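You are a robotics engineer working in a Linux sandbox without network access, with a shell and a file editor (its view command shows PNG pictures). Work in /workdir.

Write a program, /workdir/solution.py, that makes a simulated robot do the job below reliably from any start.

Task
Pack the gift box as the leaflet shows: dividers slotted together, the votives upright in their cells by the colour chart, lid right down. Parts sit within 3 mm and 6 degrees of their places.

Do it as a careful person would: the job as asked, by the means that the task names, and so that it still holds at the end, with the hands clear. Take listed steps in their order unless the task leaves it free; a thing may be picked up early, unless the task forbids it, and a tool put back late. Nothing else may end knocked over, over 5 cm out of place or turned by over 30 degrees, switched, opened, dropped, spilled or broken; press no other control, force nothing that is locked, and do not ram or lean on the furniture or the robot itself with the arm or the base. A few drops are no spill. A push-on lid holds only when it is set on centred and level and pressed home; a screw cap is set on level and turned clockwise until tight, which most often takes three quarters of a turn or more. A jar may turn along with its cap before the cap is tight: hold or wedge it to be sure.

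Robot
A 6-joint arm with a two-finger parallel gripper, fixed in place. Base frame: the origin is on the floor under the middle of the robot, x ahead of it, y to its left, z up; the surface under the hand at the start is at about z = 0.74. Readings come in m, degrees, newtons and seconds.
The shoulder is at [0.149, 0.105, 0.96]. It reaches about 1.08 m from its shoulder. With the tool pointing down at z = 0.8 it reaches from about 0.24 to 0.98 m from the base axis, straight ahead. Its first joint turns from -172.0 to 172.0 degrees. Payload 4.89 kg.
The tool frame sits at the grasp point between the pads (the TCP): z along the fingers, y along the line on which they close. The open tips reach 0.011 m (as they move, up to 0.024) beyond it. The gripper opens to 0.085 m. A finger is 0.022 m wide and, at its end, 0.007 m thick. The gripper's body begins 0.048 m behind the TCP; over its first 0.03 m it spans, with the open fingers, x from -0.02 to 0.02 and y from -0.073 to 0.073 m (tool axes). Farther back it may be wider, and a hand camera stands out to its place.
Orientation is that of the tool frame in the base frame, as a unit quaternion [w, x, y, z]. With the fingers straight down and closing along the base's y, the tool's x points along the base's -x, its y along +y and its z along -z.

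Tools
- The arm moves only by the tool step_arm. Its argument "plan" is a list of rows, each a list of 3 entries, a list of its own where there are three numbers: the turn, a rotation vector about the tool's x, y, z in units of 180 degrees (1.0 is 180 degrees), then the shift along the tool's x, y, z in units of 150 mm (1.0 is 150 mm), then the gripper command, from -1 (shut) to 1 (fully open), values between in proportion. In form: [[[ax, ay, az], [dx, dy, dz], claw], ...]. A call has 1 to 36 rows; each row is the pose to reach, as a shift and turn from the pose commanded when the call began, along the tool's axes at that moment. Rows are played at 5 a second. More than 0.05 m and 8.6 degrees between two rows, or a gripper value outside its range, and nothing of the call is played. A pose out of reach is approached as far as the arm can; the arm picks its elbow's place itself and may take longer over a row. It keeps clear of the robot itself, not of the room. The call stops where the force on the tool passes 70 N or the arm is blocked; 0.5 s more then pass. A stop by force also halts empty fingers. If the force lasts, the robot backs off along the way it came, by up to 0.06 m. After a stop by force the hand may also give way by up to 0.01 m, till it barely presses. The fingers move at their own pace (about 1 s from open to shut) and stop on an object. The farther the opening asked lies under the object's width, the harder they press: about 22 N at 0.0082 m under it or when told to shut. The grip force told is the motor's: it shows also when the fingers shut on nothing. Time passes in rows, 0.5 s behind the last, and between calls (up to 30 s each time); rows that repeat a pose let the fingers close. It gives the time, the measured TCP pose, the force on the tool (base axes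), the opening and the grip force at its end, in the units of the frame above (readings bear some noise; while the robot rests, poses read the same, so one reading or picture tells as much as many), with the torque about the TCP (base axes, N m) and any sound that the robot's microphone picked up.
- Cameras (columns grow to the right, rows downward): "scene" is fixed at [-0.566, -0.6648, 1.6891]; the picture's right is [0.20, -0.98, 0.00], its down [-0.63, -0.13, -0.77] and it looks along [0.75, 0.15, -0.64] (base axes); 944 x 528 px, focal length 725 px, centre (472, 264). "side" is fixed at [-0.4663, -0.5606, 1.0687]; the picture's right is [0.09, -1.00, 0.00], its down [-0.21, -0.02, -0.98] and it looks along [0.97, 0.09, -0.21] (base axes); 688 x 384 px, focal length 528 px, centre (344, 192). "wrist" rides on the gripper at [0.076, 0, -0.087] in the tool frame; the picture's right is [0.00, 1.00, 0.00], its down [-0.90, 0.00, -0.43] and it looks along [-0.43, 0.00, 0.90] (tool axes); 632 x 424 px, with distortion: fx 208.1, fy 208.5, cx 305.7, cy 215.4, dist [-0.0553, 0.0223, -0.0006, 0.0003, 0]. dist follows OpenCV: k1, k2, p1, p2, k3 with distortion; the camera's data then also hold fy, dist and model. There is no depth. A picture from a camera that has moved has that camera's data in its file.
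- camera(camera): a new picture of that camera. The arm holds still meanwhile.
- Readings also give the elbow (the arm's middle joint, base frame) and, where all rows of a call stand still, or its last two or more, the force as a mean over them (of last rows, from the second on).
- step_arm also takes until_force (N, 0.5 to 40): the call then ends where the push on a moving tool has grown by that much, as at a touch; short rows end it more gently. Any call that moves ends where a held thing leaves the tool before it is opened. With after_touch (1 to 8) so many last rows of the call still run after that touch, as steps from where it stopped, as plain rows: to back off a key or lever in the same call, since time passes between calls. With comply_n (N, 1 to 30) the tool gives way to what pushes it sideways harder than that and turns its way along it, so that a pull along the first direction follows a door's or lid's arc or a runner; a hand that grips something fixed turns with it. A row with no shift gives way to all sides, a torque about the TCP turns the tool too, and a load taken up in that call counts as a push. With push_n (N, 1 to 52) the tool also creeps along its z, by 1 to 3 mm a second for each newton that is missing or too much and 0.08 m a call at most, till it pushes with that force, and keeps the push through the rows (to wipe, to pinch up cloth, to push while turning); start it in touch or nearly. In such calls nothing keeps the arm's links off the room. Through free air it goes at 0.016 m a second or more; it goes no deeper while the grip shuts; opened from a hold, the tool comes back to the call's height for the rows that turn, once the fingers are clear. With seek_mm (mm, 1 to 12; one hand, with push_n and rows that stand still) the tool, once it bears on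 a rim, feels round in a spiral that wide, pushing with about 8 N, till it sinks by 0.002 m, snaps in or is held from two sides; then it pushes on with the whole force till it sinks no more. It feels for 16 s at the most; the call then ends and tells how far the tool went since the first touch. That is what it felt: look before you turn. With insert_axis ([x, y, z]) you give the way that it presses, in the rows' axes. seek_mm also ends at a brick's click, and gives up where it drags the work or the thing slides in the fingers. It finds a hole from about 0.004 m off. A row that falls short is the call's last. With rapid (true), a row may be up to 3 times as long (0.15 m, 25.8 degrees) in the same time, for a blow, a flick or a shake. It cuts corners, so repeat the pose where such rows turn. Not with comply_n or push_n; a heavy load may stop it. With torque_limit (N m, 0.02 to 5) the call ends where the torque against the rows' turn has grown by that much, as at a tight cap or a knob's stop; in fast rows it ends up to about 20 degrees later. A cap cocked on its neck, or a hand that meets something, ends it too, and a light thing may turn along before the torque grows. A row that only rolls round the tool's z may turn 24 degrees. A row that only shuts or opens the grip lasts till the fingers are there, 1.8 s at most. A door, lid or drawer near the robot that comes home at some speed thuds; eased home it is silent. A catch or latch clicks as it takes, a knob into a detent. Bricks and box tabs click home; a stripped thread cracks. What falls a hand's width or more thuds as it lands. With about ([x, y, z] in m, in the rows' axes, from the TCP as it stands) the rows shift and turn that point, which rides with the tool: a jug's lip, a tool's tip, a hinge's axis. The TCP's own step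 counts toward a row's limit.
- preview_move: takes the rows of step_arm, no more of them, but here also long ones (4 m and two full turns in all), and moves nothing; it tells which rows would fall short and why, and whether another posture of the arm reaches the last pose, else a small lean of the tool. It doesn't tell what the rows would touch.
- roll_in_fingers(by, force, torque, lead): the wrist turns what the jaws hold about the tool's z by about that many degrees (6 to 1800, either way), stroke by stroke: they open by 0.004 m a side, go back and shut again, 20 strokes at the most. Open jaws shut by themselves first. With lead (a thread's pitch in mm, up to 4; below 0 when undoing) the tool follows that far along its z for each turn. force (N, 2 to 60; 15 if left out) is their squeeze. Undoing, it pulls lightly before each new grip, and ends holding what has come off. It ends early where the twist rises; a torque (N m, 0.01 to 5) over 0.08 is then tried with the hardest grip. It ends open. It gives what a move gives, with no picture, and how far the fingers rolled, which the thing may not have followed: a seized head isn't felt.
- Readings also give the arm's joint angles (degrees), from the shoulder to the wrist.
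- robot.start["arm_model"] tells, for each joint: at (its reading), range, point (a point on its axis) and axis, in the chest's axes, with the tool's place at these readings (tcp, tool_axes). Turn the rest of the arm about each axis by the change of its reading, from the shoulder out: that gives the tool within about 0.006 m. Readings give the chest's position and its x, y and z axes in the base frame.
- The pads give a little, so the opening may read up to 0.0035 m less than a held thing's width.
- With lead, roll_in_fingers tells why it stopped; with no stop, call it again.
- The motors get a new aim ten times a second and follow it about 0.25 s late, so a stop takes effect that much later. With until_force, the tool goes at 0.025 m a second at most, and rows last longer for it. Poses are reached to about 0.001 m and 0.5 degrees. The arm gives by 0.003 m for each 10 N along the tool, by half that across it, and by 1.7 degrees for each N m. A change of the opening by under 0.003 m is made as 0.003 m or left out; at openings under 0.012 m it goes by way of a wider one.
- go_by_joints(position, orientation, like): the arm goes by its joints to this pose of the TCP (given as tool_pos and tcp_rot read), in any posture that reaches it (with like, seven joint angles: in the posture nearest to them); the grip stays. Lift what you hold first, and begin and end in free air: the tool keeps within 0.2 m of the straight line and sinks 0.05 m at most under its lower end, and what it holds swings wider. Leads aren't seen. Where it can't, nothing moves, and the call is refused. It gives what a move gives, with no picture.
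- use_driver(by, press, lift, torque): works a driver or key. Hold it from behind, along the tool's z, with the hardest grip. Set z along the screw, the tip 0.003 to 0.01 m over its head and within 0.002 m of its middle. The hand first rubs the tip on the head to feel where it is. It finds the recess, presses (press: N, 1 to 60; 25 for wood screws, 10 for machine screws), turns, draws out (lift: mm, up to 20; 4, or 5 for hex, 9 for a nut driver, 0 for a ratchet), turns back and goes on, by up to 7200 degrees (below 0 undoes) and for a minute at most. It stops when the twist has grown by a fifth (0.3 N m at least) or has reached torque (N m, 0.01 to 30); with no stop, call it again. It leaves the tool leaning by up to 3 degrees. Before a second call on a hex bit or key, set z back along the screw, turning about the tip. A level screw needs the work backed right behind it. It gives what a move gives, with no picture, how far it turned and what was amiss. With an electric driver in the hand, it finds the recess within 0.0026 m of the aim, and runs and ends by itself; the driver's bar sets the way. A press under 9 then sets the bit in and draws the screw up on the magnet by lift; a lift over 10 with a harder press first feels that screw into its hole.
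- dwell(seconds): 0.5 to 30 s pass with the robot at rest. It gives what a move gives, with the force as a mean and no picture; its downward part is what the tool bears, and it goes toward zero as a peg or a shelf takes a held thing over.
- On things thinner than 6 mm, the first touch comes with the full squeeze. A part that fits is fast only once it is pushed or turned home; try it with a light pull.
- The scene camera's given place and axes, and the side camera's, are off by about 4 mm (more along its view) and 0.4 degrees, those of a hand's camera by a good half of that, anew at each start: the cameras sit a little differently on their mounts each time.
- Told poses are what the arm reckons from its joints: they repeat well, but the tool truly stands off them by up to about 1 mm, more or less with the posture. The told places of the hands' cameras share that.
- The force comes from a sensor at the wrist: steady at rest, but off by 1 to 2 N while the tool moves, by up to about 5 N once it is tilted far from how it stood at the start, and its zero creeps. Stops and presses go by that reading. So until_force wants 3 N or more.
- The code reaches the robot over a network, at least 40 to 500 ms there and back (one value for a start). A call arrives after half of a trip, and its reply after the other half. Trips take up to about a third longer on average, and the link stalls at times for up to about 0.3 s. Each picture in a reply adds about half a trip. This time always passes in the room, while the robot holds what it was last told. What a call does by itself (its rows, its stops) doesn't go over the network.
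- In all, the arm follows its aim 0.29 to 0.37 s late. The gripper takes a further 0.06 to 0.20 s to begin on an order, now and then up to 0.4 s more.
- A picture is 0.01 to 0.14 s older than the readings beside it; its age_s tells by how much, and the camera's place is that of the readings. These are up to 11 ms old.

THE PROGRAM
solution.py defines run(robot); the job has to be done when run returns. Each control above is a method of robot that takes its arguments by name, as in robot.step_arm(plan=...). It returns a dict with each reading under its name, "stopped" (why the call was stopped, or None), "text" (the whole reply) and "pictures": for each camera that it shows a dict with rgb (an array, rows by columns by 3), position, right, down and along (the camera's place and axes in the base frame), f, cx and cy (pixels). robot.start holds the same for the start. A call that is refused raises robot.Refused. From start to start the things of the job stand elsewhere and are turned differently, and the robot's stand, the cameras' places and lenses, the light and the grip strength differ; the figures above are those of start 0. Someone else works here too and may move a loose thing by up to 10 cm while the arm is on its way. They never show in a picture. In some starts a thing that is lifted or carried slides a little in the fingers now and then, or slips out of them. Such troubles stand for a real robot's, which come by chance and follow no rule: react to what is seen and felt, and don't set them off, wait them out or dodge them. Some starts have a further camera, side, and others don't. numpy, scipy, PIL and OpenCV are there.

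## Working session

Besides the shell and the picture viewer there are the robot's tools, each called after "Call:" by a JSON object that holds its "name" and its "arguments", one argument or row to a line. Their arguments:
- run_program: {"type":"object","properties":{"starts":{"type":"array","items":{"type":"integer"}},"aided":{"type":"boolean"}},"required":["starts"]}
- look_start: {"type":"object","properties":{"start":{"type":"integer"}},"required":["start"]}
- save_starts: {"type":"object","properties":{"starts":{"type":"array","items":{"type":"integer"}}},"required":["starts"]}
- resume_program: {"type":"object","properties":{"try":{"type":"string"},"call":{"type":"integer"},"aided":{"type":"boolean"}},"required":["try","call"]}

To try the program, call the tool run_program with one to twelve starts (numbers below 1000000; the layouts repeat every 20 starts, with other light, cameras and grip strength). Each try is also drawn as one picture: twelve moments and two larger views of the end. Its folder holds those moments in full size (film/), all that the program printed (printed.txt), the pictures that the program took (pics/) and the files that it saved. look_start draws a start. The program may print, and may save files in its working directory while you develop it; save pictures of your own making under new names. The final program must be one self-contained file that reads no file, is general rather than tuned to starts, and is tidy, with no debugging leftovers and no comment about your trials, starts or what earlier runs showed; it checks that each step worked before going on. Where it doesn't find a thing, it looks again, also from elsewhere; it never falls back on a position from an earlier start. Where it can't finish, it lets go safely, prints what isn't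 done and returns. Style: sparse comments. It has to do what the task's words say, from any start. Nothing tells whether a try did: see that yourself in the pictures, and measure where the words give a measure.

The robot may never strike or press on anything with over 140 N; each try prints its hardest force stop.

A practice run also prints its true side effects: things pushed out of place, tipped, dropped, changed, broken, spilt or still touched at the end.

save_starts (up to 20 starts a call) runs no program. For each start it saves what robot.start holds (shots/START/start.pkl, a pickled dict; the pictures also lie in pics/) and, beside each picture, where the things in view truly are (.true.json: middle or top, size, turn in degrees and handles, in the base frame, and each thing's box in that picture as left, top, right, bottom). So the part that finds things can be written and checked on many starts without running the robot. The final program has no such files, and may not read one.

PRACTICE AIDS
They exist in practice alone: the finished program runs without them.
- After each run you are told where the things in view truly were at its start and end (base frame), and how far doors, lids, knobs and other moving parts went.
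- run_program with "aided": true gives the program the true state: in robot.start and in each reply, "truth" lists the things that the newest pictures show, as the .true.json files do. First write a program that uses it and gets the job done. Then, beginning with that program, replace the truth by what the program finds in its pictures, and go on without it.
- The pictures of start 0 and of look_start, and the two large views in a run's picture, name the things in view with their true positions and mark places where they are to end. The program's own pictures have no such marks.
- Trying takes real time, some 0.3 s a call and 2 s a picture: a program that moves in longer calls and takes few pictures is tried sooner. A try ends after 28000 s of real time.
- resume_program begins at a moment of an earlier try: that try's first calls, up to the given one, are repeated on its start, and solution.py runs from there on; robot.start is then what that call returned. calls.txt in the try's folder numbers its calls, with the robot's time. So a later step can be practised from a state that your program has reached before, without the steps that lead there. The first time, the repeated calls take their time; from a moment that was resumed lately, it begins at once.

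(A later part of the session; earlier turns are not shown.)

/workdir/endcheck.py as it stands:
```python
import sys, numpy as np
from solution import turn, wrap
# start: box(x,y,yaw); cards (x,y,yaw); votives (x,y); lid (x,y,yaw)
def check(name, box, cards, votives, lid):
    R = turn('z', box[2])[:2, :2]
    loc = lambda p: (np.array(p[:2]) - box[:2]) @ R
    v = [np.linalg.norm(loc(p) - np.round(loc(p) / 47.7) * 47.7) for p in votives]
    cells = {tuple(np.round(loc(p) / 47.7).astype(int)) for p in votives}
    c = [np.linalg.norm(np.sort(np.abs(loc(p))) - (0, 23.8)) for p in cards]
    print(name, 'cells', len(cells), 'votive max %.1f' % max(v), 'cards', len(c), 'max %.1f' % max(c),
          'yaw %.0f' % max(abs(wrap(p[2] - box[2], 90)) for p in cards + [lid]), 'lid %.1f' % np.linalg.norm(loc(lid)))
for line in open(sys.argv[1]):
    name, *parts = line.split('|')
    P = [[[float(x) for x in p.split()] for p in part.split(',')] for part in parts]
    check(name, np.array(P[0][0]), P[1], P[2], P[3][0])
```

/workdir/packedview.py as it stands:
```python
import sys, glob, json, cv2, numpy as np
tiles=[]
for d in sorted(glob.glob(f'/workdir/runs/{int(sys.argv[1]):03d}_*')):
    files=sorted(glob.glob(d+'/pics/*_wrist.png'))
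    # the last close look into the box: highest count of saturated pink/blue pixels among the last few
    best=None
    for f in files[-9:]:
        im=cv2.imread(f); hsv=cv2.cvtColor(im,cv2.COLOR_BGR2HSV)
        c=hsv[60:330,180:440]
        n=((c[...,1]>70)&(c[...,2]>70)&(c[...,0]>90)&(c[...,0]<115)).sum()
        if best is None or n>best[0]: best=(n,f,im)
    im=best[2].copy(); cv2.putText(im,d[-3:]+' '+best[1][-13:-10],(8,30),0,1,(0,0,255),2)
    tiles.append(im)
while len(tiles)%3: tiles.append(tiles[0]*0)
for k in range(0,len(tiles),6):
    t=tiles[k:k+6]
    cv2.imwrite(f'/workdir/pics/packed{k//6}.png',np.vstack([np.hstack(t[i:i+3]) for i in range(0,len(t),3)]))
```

View /workdir/pics/packed0.png

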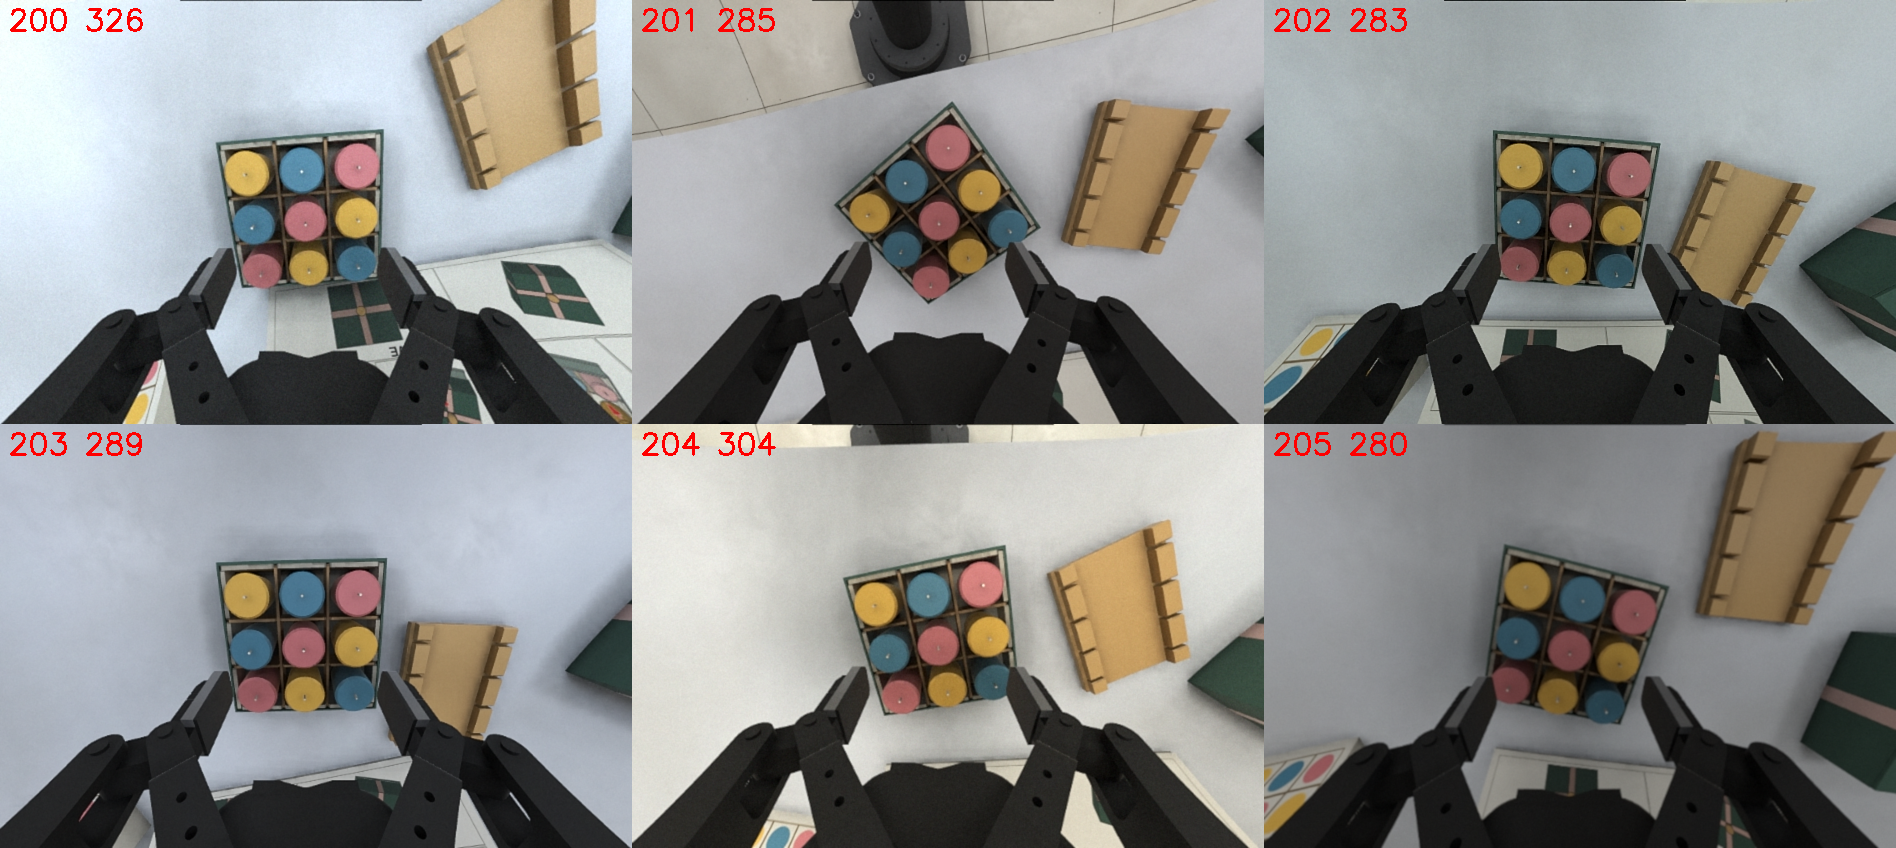

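View /workdir/pics/packed1.png

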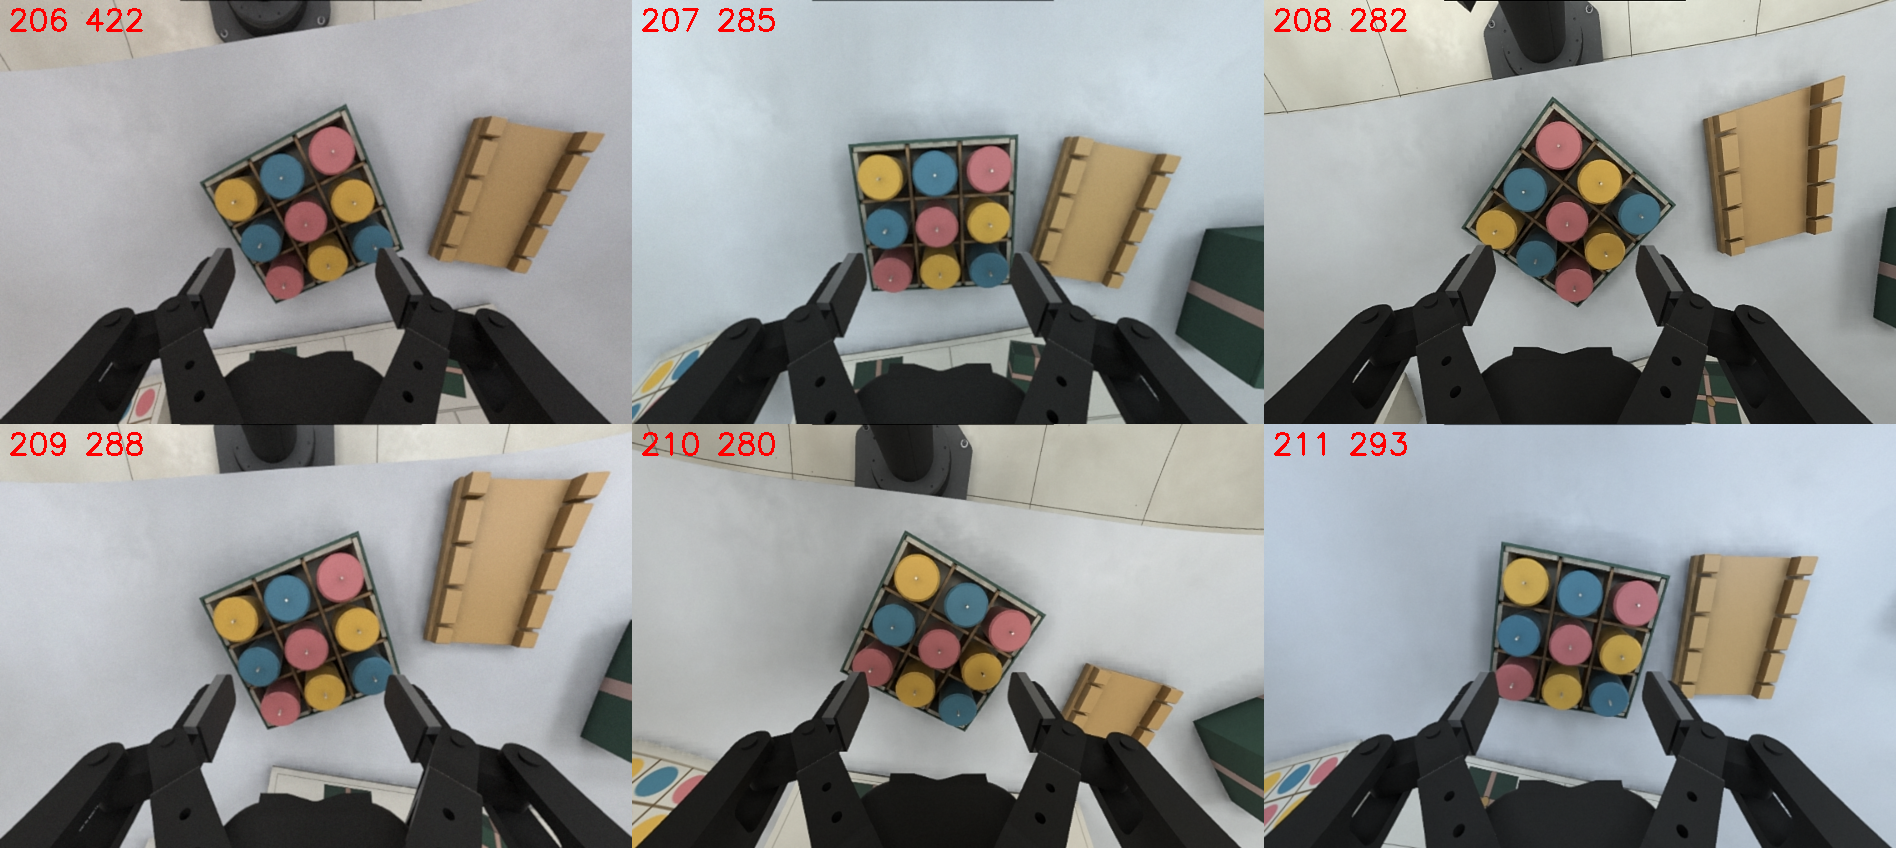

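Call:
{"name": "run_program", "arguments": {
  "starts": [212,213,214,215,216,217,218,219]
}}

```text
start 212: the program ran to its end; ended at 474 s after 266 calls; force stops 0; side effects: none; picture: runs/036_start212/film.png
truly, at the start (base frame, m): gift box middle [0.416, -0.362, 0.76], turned 139.0 degrees; card divider middle [0.48, -0.169, 0.767], turned -129.0 degrees; card divider middle [0.511, -0.194, 0.767], turned -129.0 degrees; card divider middle [0.542, -0.219, 0.767], turned -129.0 degrees; card divider middle [0.573, -0.245, 0.767], turned -129.0 degrees; votive middle [0.234, -0.438, 0.768], turned 86.0 degrees; votive middle [0.358, -0.499, 0.768], turned 134.0 degrees; votive middle [0.357, -0.594, 0.768], turned 18.0 degrees; votive middle [0.201, -0.349, 0.768], turned -26.0 degrees; votive middle [0.149, -0.481, 0.768], turned 24.0 degrees; votive middle [0.291, -0.54, 0.768], turned 32.0 degrees; votive middle [0.034, -0.614, 0.768], turned -20.0 degrees; votive middle [0.201, -0.529, 0.768], turned 16.0 degrees; votive middle [0.285, -0.709, 0.768], turned -148.0 degrees; gift lid middle [0.769, -0.1, 0.782], turned -95.0 degrees; divider rack middle [0.527, -0.207, 0.751], turned -129.0 degrees
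truly, at the end (base frame, m): gift box middle [0.417, -0.365, 0.76], turned 139.0 degrees; card divider middle [0.435, -0.381, 0.763], turned 49.0 degrees; card divider middle [0.399, -0.349, 0.763], turned 49.0 degrees; card divider middle [0.401, -0.383, 0.763], turned 139.0 degrees; card divider middle [0.432, -0.347, 0.763], turned 139.0 degrees; votive middle [0.417, -0.365, 0.776], turned 71.0 degrees; votive middle [0.421, -0.432, 0.776], turned 119.0 degrees; votive middle [0.412, -0.298, 0.776], turned 3.0 degrees; votive middle [0.385, -0.402, 0.776], turned -41.0 degrees; votive middle [0.381, -0.334, 0.776], turned 24.0 degrees; votive middle [0.484, -0.361, 0.776], turned 17.0 degrees; votive middle [0.35, -0.37, 0.776], turned -5.0 degrees; votive middle [0.452, -0.397, 0.776], turned 16.0 degrees; votive middle [0.448, -0.329, 0.776], turned -148.0 degrees; gift lid middle [0.418, -0.365, 0.79], turned -131.0 degrees; divider rack middle [0.527, -0.207, 0.751], turned -129.0 degrees
The box is packed and its lid is down.

start 213: the program ran to its end; ended at 577 s after 276 calls; force stops 0; side effects: none; picture: runs/036_start213/film.png
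truly, at the start (base frame, m): gift box middle [0.506, -0.323, 0.76], turned -130.0 degrees; card divider middle [0.541, -0.09, 0.767], turned -127.0 degrees; card divider middle [0.574, -0.113, 0.767], turned -127.0 degrees; card divider middle [0.606, -0.137, 0.767], turned -127.0 degrees; card divider middle [0.638, -0.161, 0.767], turned -127.0 degrees; votive middle [0.289, -0.312, 0.768], turned -142.0 degrees; votive middle [0.35, -0.411, 0.768], turned -57.0 degrees; votive middle [0.42, -0.451, 0.768], turned -28.0 degrees; votive middle [0.261, -0.45, 0.768], turned 41.0 degrees; votive middle [0.354, -0.499, 0.768], turned 122.0 degrees; votive middle [0.472, -0.611, 0.768], turned -178.0 degrees; votive middle [0.224, -0.518, 0.768], turned -139.0 degrees; votive middle [0.225, -0.676, 0.768], turned -145.0 degrees; votive middle [0.35, -0.624, 0.768], turned -134.0 degrees; gift lid middle [0.883, -0.038, 0.782], turned -77.0 degrees
truly, at the end (base frame, m): gift box middle [0.508, -0.326, 0.76], turned -130.0 degrees; card divider middle [0.527, -0.341, 0.763], turned 50.0 degrees; card divider middle [0.49, -0.311, 0.763], turned 50.0 degrees; card divider middle [0.493, -0.344, 0.763], turned 140.0 degrees; card divider middle [0.524, -0.307, 0.763], turned 140.0 degrees; votive middle [0.502, -0.26, 0.776], turned -82.0 degrees; votive middle [0.509, -0.327, 0.776], turned -87.0 degrees; votive middle [0.514, -0.393, 0.776], turned -58.0 degrees; votive middle [0.478, -0.363, 0.776], turned 27.0 degrees; votive middle [0.576, -0.32, 0.776], turned 107.0 degrees; votive middle [0.472, -0.296, 0.776], turned 167.0 degrees; votive middle [0.539, -0.29, 0.776], turned -140.0 degrees; votive middle [0.442, -0.332, 0.776], turned -144.0 degrees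; votive middle [0.545, -0.357, 0.776], turned -149.0 degrees; gift lid middle [0.509, -0.327, 0.79], turned -130.0 degrees; leaflet middle [0.718, -0.447, 0.873], turned -144.0 degrees
Setback: the pink votive is not where it was.
The box is packed and its lid is down.

start 214: the program ran to its end; ended at 404 s after 262 calls; force stops 0; side effects: none; picture: runs/036_start214/film.png
truly, at the start (base frame, m): gift box middle [0.361, -0.398, 0.76], turned 72.0 degrees; card divider middle [0.489, -0.224, 0.767], turned -106.0 degrees; card divider middle [0.527, -0.236, 0.767], turned -106.0 degrees; card divider middle [0.566, -0.247, 0.767], turned -106.0 degrees; card divider middle [0.604, -0.258, 0.767], turned -106.0 degrees; votive middle [0.168, -0.424, 0.768], turned 56.0 degrees; votive middle [0.226, -0.488, 0.768], turned 29.0 degrees; votive middle [0.298, -0.637, 0.768], turned -129.0 degrees; votive middle [0.093, -0.545, 0.768], turned 21.0 degrees; votive middle [0.286, -0.543, 0.768], turned 137.0 degrees; votive middle [0.216, -0.577, 0.768], turned 65.0 degrees; votive middle [0.089, -0.676, 0.768], turned -96.0 degrees; votive middle [0.161, -0.656, 0.768], turned -53.0 degrees; votive middle [0.192, -0.746, 0.768], turned -73.0 degrees; gift lid middle [0.756, -0.073, 0.782], turned -167.0 degrees; leaflet middle [0.608, -0.583, 0.873], turned -126.0 degrees
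truly, at the end (base frame, m): gift box middle [0.363, -0.4, 0.76], turned 72.0 degrees; card divider middle [0.386, -0.407, 0.763], turned -108.0 degrees; card divider middle [0.34, -0.392, 0.763], turned -108.0 degrees; card divider middle [0.356, -0.423, 0.763], turned -18.0 degrees; card divider middle [0.371, -0.377, 0.763], turned -18.0 degrees; votive middle [0.363, -0.4, 0.776], turned 71.0 degrees; votive middle [0.394, -0.46, 0.776], turned 44.0 degrees; votive middle [0.334, -0.341, 0.776], turned -114.0 degrees; votive middle [0.318, -0.385, 0.776], turned 51.0 degrees; votive middle [0.423, -0.369, 0.776], turned 152.0 degrees; votive middle [0.348, -0.445, 0.776], turned 81.0 degrees; votive middle [0.303, -0.43, 0.776], turned -66.0 degrees; votive middle [0.408, -0.415, 0.776], turned -23.0 degrees; votive middle [0.378, -0.356, 0.776], turned -49.0 degrees; gift lid middle [0.363, -0.399, 0.79], turned 162.0 degrees; divider rack middle [0.547, -0.241, 0.751], turned -106.0 degrees
The box is packed and its lid is down.

start 215: the program ran to its end; ended at 489 s after 274 calls; force stops 0; side effects: none; picture: runs/036_start215/film.png
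truly, at the start (base frame, m): gift box middle [0.54, -0.31, 0.76], turned 138.0 degrees; card divider middle [0.637, -0.11, 0.767], turned -154.0 degrees; card divider middle [0.654, -0.146, 0.767], turned -154.0 degrees; card divider middle [0.672, -0.181, 0.767], turned -154.0 degrees; card divider middle [0.69, -0.217, 0.767], turned -154.0 degrees; votive middle [0.42, -0.412, 0.768], turned -72.0 degrees; votive middle [0.458, -0.485, 0.768], turned -42.0 degrees; votive middle [0.516, -0.62, 0.768], turned 55.0 degrees; votive middle [0.318, -0.397, 0.768], turned 44.0 degrees; votive middle [0.284, -0.489, 0.768], turned 97.0 degrees; votive middle [0.427, -0.546, 0.768], turned 16.0 degrees; votive middle [0.217, -0.451, 0.768], turned 159.0 degrees; votive middle [0.291, -0.603, 0.768], turned 157.0 degrees; votive middle [0.365, -0.642, 0.768], turned -97.0 degrees; gift lid middle [0.832, 0.014, 0.782], turned 167.0 degrees
truly, at the end (base frame, m): gift box middle [0.541, -0.31, 0.76], turned 138.0 degrees; card divider middle [0.558, -0.326, 0.763], turned 48.0 degrees; card divider middle [0.523, -0.294, 0.763], turned -132.0 degrees; card divider middle [0.524, -0.328, 0.763], turned 138.0 degrees; card divider middle [0.556, -0.293, 0.763], turned 138.0 degrees; votive middle [0.543, -0.378, 0.776], turned -102.0 degrees; votive middle [0.541, -0.31, 0.776], turned 34.0 degrees; votive middle [0.537, -0.244, 0.776], turned 115.0 degrees; votive middle [0.608, -0.307, 0.776], turned 104.0 degrees; votive middle [0.505, -0.277, 0.776], turned 172.0 degrees; votive middle [0.508, -0.346, 0.776], turned -13.0 degrees; votive middle [0.473, -0.314, 0.776], turned 160.0 degrees; votive middle [0.572, -0.275, 0.776], turned -127.0 degrees; votive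 middle [0.575, -0.343, 0.776], turned -112.0 degrees; gift lid middle [0.541, -0.311, 0.79], turned 138.0 degrees; divider rack middle [0.663, -0.164, 0.751], turned -154.0 degrees
Setback: the yellow votive is not where it was.
The box is packed and its lid is down.

start 216: the program ran to its end; ended at 437 s after 264 calls; force stops 0; side effects: none; picture: runs/036_start216/film.png
truly, at the start (base frame, m): gift box middle [0.49, -0.306, 0.76], turned -141.0 degrees; card divider middle [0.544, -0.095, 0.767], turned -136.0 degrees; card divider middle [0.572, -0.124, 0.767], turned -136.0 degrees; card divider middle [0.6, -0.153, 0.767], turned -136.0 degrees; card divider middle [0.628, -0.181, 0.767], turned -136.0 degrees; votive middle [0.259, -0.385, 0.768], turned -12.0 degrees; votive middle [0.314, -0.447, 0.768], turned -16.0 degrees; votive middle [0.438, -0.445, 0.768], turned 54.0 degrees; votive middle [0.224, -0.549, 0.768], turned -127.0 degrees; votive middle [0.316, -0.552, 0.768], turned -87.0 degrees; votive middle [0.402, -0.574, 0.768], turned -60.0 degrees; votive middle [0.19, -0.413, 0.768], turned -150.0 degrees; votive middle [0.254, -0.602, 0.768], turned 49.0 degrees; votive middle [0.203, -0.673, 0.768], turned 165.0 degrees; gift lid middle [0.803, -0.017, 0.782], turned -99.0 degrees; divider rack middle [0.586, -0.138, 0.751], turned -136.0 degrees
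truly, at the end (base frame, m): gift box middle [0.492, -0.31, 0.76], turned -141.0 degrees; card divider middle [0.507, -0.329, 0.763], turned -141.0 degrees; card divider middle [0.477, -0.291, 0.763], turned -141.0 degrees; card divider middle [0.474, -0.325, 0.763], turned 129.0 degrees; card divider middle [0.511, -0.295, 0.763], turned 129.0 degrees; votive middle [0.499, -0.243, 0.776], turned 48.0 degrees; votive middle [0.492, -0.31, 0.776], turned 44.0 degrees; votive middle [0.485, -0.377, 0.776], turned 144.0 degrees; votive middle [0.462, -0.274, 0.776], turned -53.0 degrees; votive middle [0.559, -0.317, 0.776], turned 1.0 degrees; votive middle [0.522, -0.348, 0.776], turned -75.0 degrees; votive middle [0.529, -0.281, 0.776], turned 124.0 degrees; gift lid middle [0.492, -0.31, 0.79], turned -141.0 degrees; leaflet middle [0.678, -0.476, 0.873], turned -139.0 degrees; divider rack middle [0.587, -0.14, 0.751], turned -135.0 degrees
The box is packed and its lid is down.

start 217: the program ran to its end; ended at 556 s after 275 calls; force stops 0; side effects: none; picture: runs/036_start217/film.png
truly, at the start (base frame, m): gift box middle [0.533, -0.327, 0.76], turned 42.0 degrees; card divider middle [0.663, -0.113, 0.767], turned -153.0 degrees; card divider middle [0.682, -0.149, 0.767], turned -153.0 degrees; card divider middle [0.7, -0.184, 0.767], turned -153.0 degrees; card divider middle [0.719, -0.22, 0.767], turned -153.0 degrees; votive middle [0.339, -0.369, 0.768], turned -101.0 degrees; votive middle [0.448, -0.424, 0.768], turned 74.0 degrees; votive middle [0.586, -0.461, 0.768], turned -50.0 degrees; votive middle [0.284, -0.454, 0.768], turned 73.0 degrees; votive middle [0.393, -0.471, 0.768], turned 145.0 degrees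; votive middle [0.464, -0.536, 0.768], turned -3.0 degrees; votive middle [0.215, -0.543, 0.768], turned -75.0 degrees; votive middle [0.297, -0.642, 0.768], turned -171.0 degrees; votive middle [0.402, -0.573, 0.768], turned -7.0 degrees; gift lid middle [0.908, -0.027, 0.782], turned -67.0 degrees
truly, at the end (base frame, m): gift box middle [0.533, -0.328, 0.76], turned 41.0 degrees; card divider middle [0.549, -0.346, 0.763], turned -139.0 degrees; card divider middle [0.551, -0.312, 0.763], turned 131.0 degrees; votive middle [0.538, -0.26, 0.776], turned -41.0 degrees; votive middle [0.529, -0.396, 0.776], turned 74.0 degrees; votive middle [0.532, -0.327, 0.776], turned -6.0 degrees; votive middle [0.502, -0.292, 0.776], turned 133.0 degrees; votive middle [0.601, -0.332, 0.776], turned -152.0 degrees; votive middle [0.498, -0.358, 0.776], turned 57.0 degrees; votive middle [0.466, -0.323, 0.776], turned 8.0 degrees; votive middle [0.569, -0.296, 0.776], turned -102.0 degrees; votive middle [0.565, -0.364, 0.776], turned 53.0 degrees; gift lid middle [0.534, -0.328, 0.79], turned -138.0 degrees; divider rack middle [0.691, -0.166, 0.751], turned -152.0 degrees; leaflet middle [0.813, -0.53, 0.873], turned -129.0 degrees
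Setback: the yellow votive is not where it was.
The box is packed and its lid is down.

start 218: the program ran to its end; ended at 438 s after 266 calls; force stops 0; side effects: none; picture: runs/036_start218/film.png
truly, at the start (base frame, m): gift box middle [0.592, -0.454, 0.76], turned -130.0 degrees; card divider middle [0.647, -0.208, 0.767], turned -135.0 degrees; card divider middle [0.675, -0.236, 0.767], turned -135.0 degrees; card divider middle [0.704, -0.265, 0.767], turned -135.0 degrees; card divider middle [0.732, -0.293, 0.767], turned -135.0 degrees; votive middle [0.377, -0.469, 0.768], turned -149.0 degrees; votive middle [0.441, -0.588, 0.768], turned -146.0 degrees; votive middle [0.484, -0.53, 0.768], turned 141.0 degrees; votive middle [0.302, -0.423, 0.768], turned 60.0 degrees; votive middle [0.317, -0.585, 0.768], turned -44.0 degrees; votive middle [0.491, -0.629, 0.768], turned -54.0 degrees; votive middle [0.192, -0.556, 0.768], turned 160.0 degrees; votive middle [0.248, -0.615, 0.768], turned 15.0 degrees; votive middle [0.298, -0.767, 0.768], turned -128.0 degrees; gift lid middle [0.936, -0.187, 0.782], turned -65.0 degrees
truly, at the end (base frame, m): gift box middle [0.591, -0.456, 0.76], turned -130.0 degrees; card divider middle [0.609, -0.472, 0.763], turned 50.0 degrees; card divider middle [0.573, -0.441, 0.763], turned 50.0 degrees; card divider middle [0.575, -0.475, 0.763], turned 140.0 degrees; card divider middle [0.607, -0.438, 0.763], turned 140.0 degrees; votive middle [0.584, -0.389, 0.776], turned -164.0 degrees; votive middle [0.59, -0.456, 0.776], turned -161.0 degrees; votive middle [0.596, -0.523, 0.776], turned 141.0 degrees; votive middle [0.56, -0.493, 0.776], turned 45.0 degrees; votive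 middle [0.555, -0.425, 0.776], turned -58.0 degrees; votive middle [0.659, -0.45, 0.776], turned -70.0 degrees; votive middle [0.622, -0.42, 0.776], turned 159.0 degrees; votive middle [0.627, -0.487, 0.776], turned 15.0 degrees; votive middle [0.523, -0.462, 0.776], turned -128.0 degrees; gift lid middle [0.591, -0.457, 0.79], turned -131.0 degrees; leaflet middle [0.812, -0.6, 0.873], turned -129.0 degrees
The box is packed and its lid is down.

start 219: the program ran to its end; ended at 560 s after 340 calls; force stops 0; side effects: none; picture: runs/036_start219/film.png
truly, at the start (base frame, m): gift box middle [0.451, -0.384, 0.76], turned 137.0 degrees; card divider middle [0.487, -0.119, 0.767], turned -130.0 degrees; card divider middle [0.517, -0.145, 0.767], turned -130.0 degrees; card divider middle [0.548, -0.171, 0.767], turned -130.0 degrees; card divider middle [0.579, -0.196, 0.767], turned -130.0 degrees; votive middle [0.287, -0.442, 0.768], turned 37.0 degrees; votive middle [0.518, -0.525, 0.768], turned 40.0 degrees; votive middle [0.36, -0.531, 0.768], turned 99.0 degrees; votive middle [0.231, -0.47, 0.768], turned 53.0 degrees; votive middle [0.172, -0.514, 0.768], turned -10.0 degrees; votive middle [0.282, -0.582, 0.768], turned 73.0 degrees; votive middle [0.072, -0.531, 0.768], turned -32.0 degrees; votive middle [0.308, -0.679, 0.768], turned 64.0 degrees; votive middle [0.263, -0.745, 0.768], turned 90.0 degrees; gift lid middle [0.861, -0.112, 0.782], turned 154.0 degrees
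truly, at the end (base frame, m): gift box middle [0.453, -0.384, 0.76], turned 137.0 degrees; card divider middle [0.471, -0.401, 0.763], turned 47.0 degrees; card divider middle [0.436, -0.368, 0.763], turned 47.0 degrees; card divider middle [0.437, -0.402, 0.763], turned 137.0 degrees; card divider middle [0.47, -0.367, 0.763], turned 137.0 degrees; votive middle [0.45, -0.317, 0.776], turned 66.0 degrees; votive middle [0.456, -0.452, 0.776], turned 10.0 degrees; votive middle [0.454, -0.384, 0.776], turned 83.0 degrees; votive middle [0.521, -0.383, 0.776], turned 53.0 degrees; votive middle [0.419, -0.352, 0.776], turned -10.0 degrees; votive middle [0.422, -0.419, 0.776], turned 58.0 degrees; votive middle [0.386, -0.387, 0.776], turned -32.0 degrees; votive middle [0.488, -0.417, 0.776], turned 49.0 degrees; votive middle [0.485, -0.349, 0.776], turned 84.0 degrees; gift lid middle [0.453, -0.384, 0.79], turned 137.0 degrees; divider rack middle [0.532, -0.157, 0.751], turned -130.0 degrees
Setback: the divider did not go down.
Setback: the divider (slots down) slipped out of the fingers.
The box is packed and its lid is down.
```

```bash
cd /workdir && cat > e036.txt <<'EOF'
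212|417 -365 139|435 -381 49,399 -349 49,401 -383 139,432 -347 139|417 -365,421 -432,412 -298,385 -402,381 -334,484 -361,350 -370,452 -397,448 -329|418 -365 -131
213|508 -326 -130|527 -341 50,490 -311 50,493 -344 140,524 -307 140|502 -260,509 -327,514 -393,478 -363,576 -320,472 -296,539 -290,442 -332,545 -357|509 -327 -130
214|363 -400 72|386 -407 -108,340 -392 -108,356 -423 -18,371 -377 -18|363 -400,394 -460,334 -341,318 -385,423 -369,348 -445,303 -430,408 -415,378 -356|363 -399 162
215|541 -310 138|558 -326 48,523 -294 -132,524 -328 138,556 -293 138|543 -378,541 -310,537 -244,608 -307,505 -277,508 -346,473 -314,572 -275,575 -343|541 -311 138
216|492 -310 -141|507 -329 -141,477 -291 -141,474 -325 129,511 -295 129|499 -243,492 -310,485 -377,462 -274,559 -317,522 -348,529 -281|492 -310 -141
217|533 -328 41|549 -346 -139,551 -312 131|538 -260,529 -396,532 -327,502 -292,601 -332,498 -358,466 -323,569 -296,565 -364|534 -328 -138
218|591 -456 -130|609 -472 50,573 -441 50,575 -475 140,607 -438 140|584 -389,590 -456,596 -523,560 -493,555 -425,659 -450,622 -420,627 -487,523 -462|591 -457 -131
219|453 -384 137|471 -401 47,436 -368 47,437 -402 137,470 -367 137|450 -317,456 -452,454 -384,521 -383,419 -352,422 -419,386 -387,488 -417,485 -349|453 -384 137
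EOF
python3 endcheck.py e036.txt; python3 packedview.py 36
python3 - <<'EOF'
import cv2,numpy as np
a=cv2.imread('/workdir/pics/packed0.png');b=cv2.imread('/workdir/pics/packed1.png')
cv2.imwrite('/workdir/pics/packed_all.png',np.vstack([a,b]))
EOF
```

```text
212 cells 9 votive max 1.2 cards 4 max 0.6 yaw 0 lid 1.0
213 cells 9 votive max 1.4 cards 4 max 1.0 yaw 0 lid 1.4
214 cells 9 votive max 2.0 cards 4 max 0.7 yaw 0 lid 1.0
215 cells 9 votive max 1.8 cards 4 max 1.2 yaw 0 lid 1.0
216 cells 7 votive max 1.1 cards 4 max 0.5 yaw 0 lid 0.0
217 cells 9 votive max 1.6 cards 2 max 0.4 yaw 1 lid 1.0
218 cells 9 votive max 1.1 cards 4 max 1.0 yaw 1 lid 1.0
219 cells 9 votive max 1.5 cards 4 max 1.0 yaw 0 lid 0.0
```

View /workdir/pics/packed_all.png

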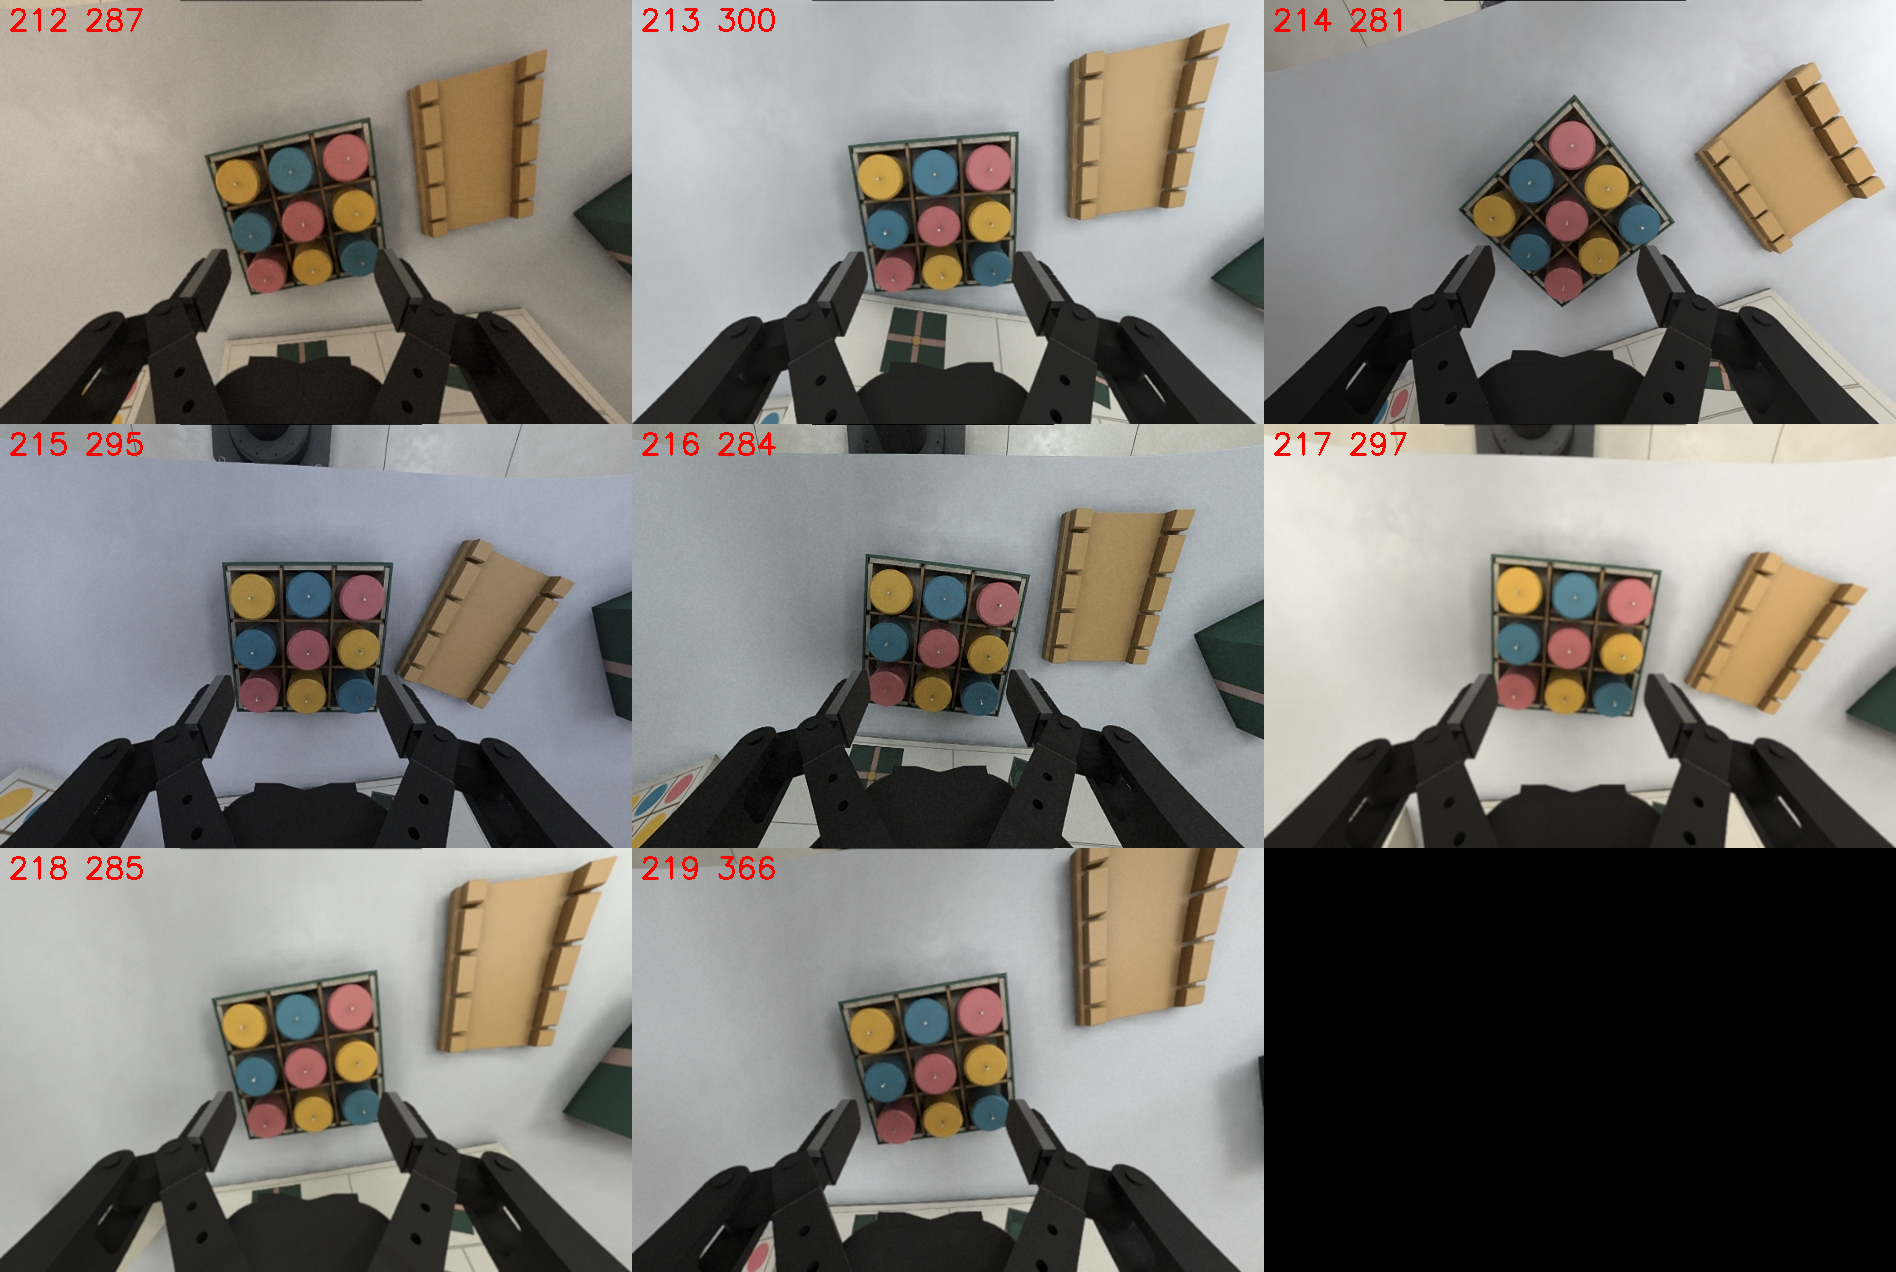

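View /workdir/runs/036_start219/film.png

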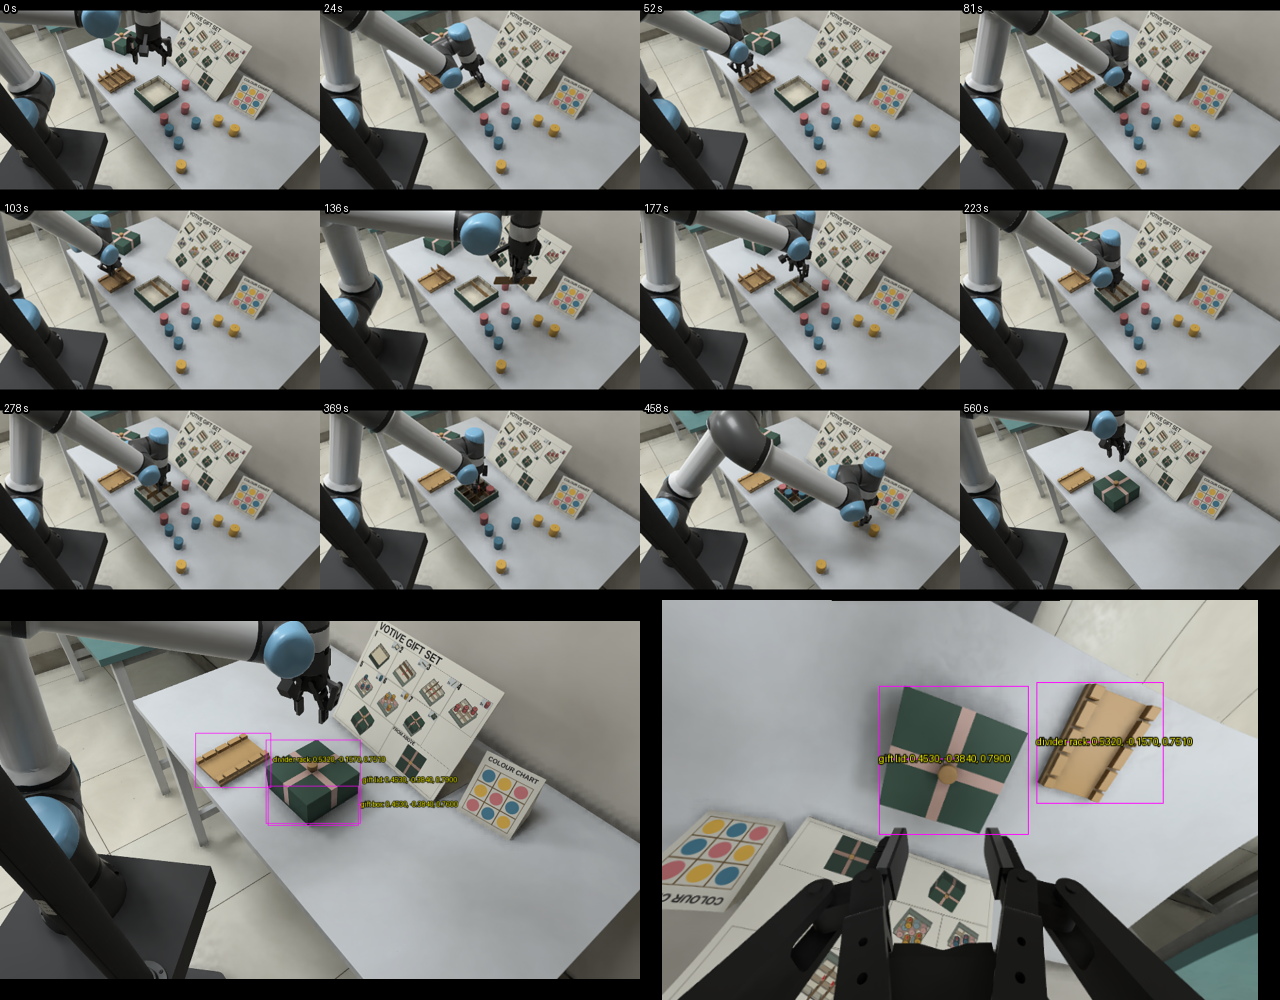

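```bash
cd /workdir && sed -n 45,100p runs/036_start219/calls.txt | tr '\n' ';'; echo; ls runs/036_start219/pics/*_wrist.png | xargs -n1 basename | tr '\n' ' ' | cut -c1-900
```

```text
45 75.3 s step_arm;46 77.4 s step_arm;47 79.1 s step_arm;48 80.9 s step_arm;49 82.4 s step_arm;50 83.9 s step_arm;51 85.3 s step_arm;52 87.0 s step_arm;53 88.5 s step_arm;54 88.6 s camera;55 92.1 s step_arm;56 95.5 s step_arm;57 95.6 s camera;58 97.3 s step_arm;59 99.5 s step_arm;60 99.6 s camera;61 101.4 s step_arm;62 103.1 s step_arm;63 106.7 s step_arm;64 110.2 s step_arm;65 110.3 s camera;66 111.5 s step_arm;67 113.1 s step_arm;68 118.6 s step_arm;69 120.2 s step_arm;70 121.9 s step_arm;71 123.8 s step_arm;72 128.1 s step_arm;73 128.2 s camera;74 131.2 s step_arm;75 131.3 s camera;76 134.7 s step_arm;77 134.8 s camera;78 136.2 s step_arm;79 141.1 s step_arm;80 141.2 s camera;81 143.2 s step_arm;82 143.2 s camera;83 145.0 s step_arm;84 145.1 s camera;85 149.3 s step_arm;86 149.4 s camera;87 150.6 s step_arm;88 152.1 s step_arm;89 157.6 s step_arm;90 159.3 s step_arm;91 161.0 s step_arm;92 162.8 s step_arm;93 164.3 s step_arm;94 167.4 s step_arm;95 167.5 s camera;96 170.1 s step_arm;97 170.1 s camera;98 172.9 s step_arm;99 173.0 s camera;100 177.2 s step_arm;
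000_wrist.png 002_wrist.png 005_wrist.png 007_wrist.png 010_wrist.png 012_wrist.png 015_wrist.png 017_wrist.png 020_wrist.png 022_wrist.png 025_wrist.png 027_wrist.png 030_wrist.png 032_wrist.png 035_wrist.png 037_wrist.png 039_wrist.png 042_wrist.png 045_wrist.png 052_wrist.png 068_wrist.png 072_wrist.png 076_wrist.png 083_wrist.png 093_wrist.png 095_wrist.png 097_wrist.png 101_wrist.png 103_wrist.png 106_wrist.png 108_wrist.png 119_wrist.png 121_wrist.png 123_wrist.png 126_wrist.png 128_wrist.png 130_wrist.png 132_wrist.png 135_wrist.png 138_wrist.png 144_wrist.png 158_wrist.png 161_wrist.png 165_wrist.png 170_wrist.png 172_wrist.png 175_wrist.png 177_wrist.png 179_wrist.png 181_wrist.png 183_wrist.png 186_wrist.png 189_wrist.png 193_wrist.png 207_wrist.png 209_wrist.png 212_wrist.png 217_wrist.png 230_wrist.png 232_wrist.png 235_wrist.png 238_wrist.png 244_wrist.png 246_wrist.png 249_
```

```bash
cd /workdir && python3 - <<'EOF'
import cv2,numpy as np
d='runs/036_start219/pics/'
t=[]
for n in ('072','076','083','108','144','165'):
    im=cv2.imread(d+n+'_wrist.png')[90:330,150:470]; im=cv2.resize(im,None,fx=2,fy=2,interpolation=cv2.INTER_CUBIC)
    cv2.putText(im,n,(8,30),0,1,(0,0,255),2); t.append(im)
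cv2.imwrite('pics/a.png',np.vstack([np.hstack(t[:3]),np.hstack(t[3:])]))
EOF
```

```text
(no output)
```

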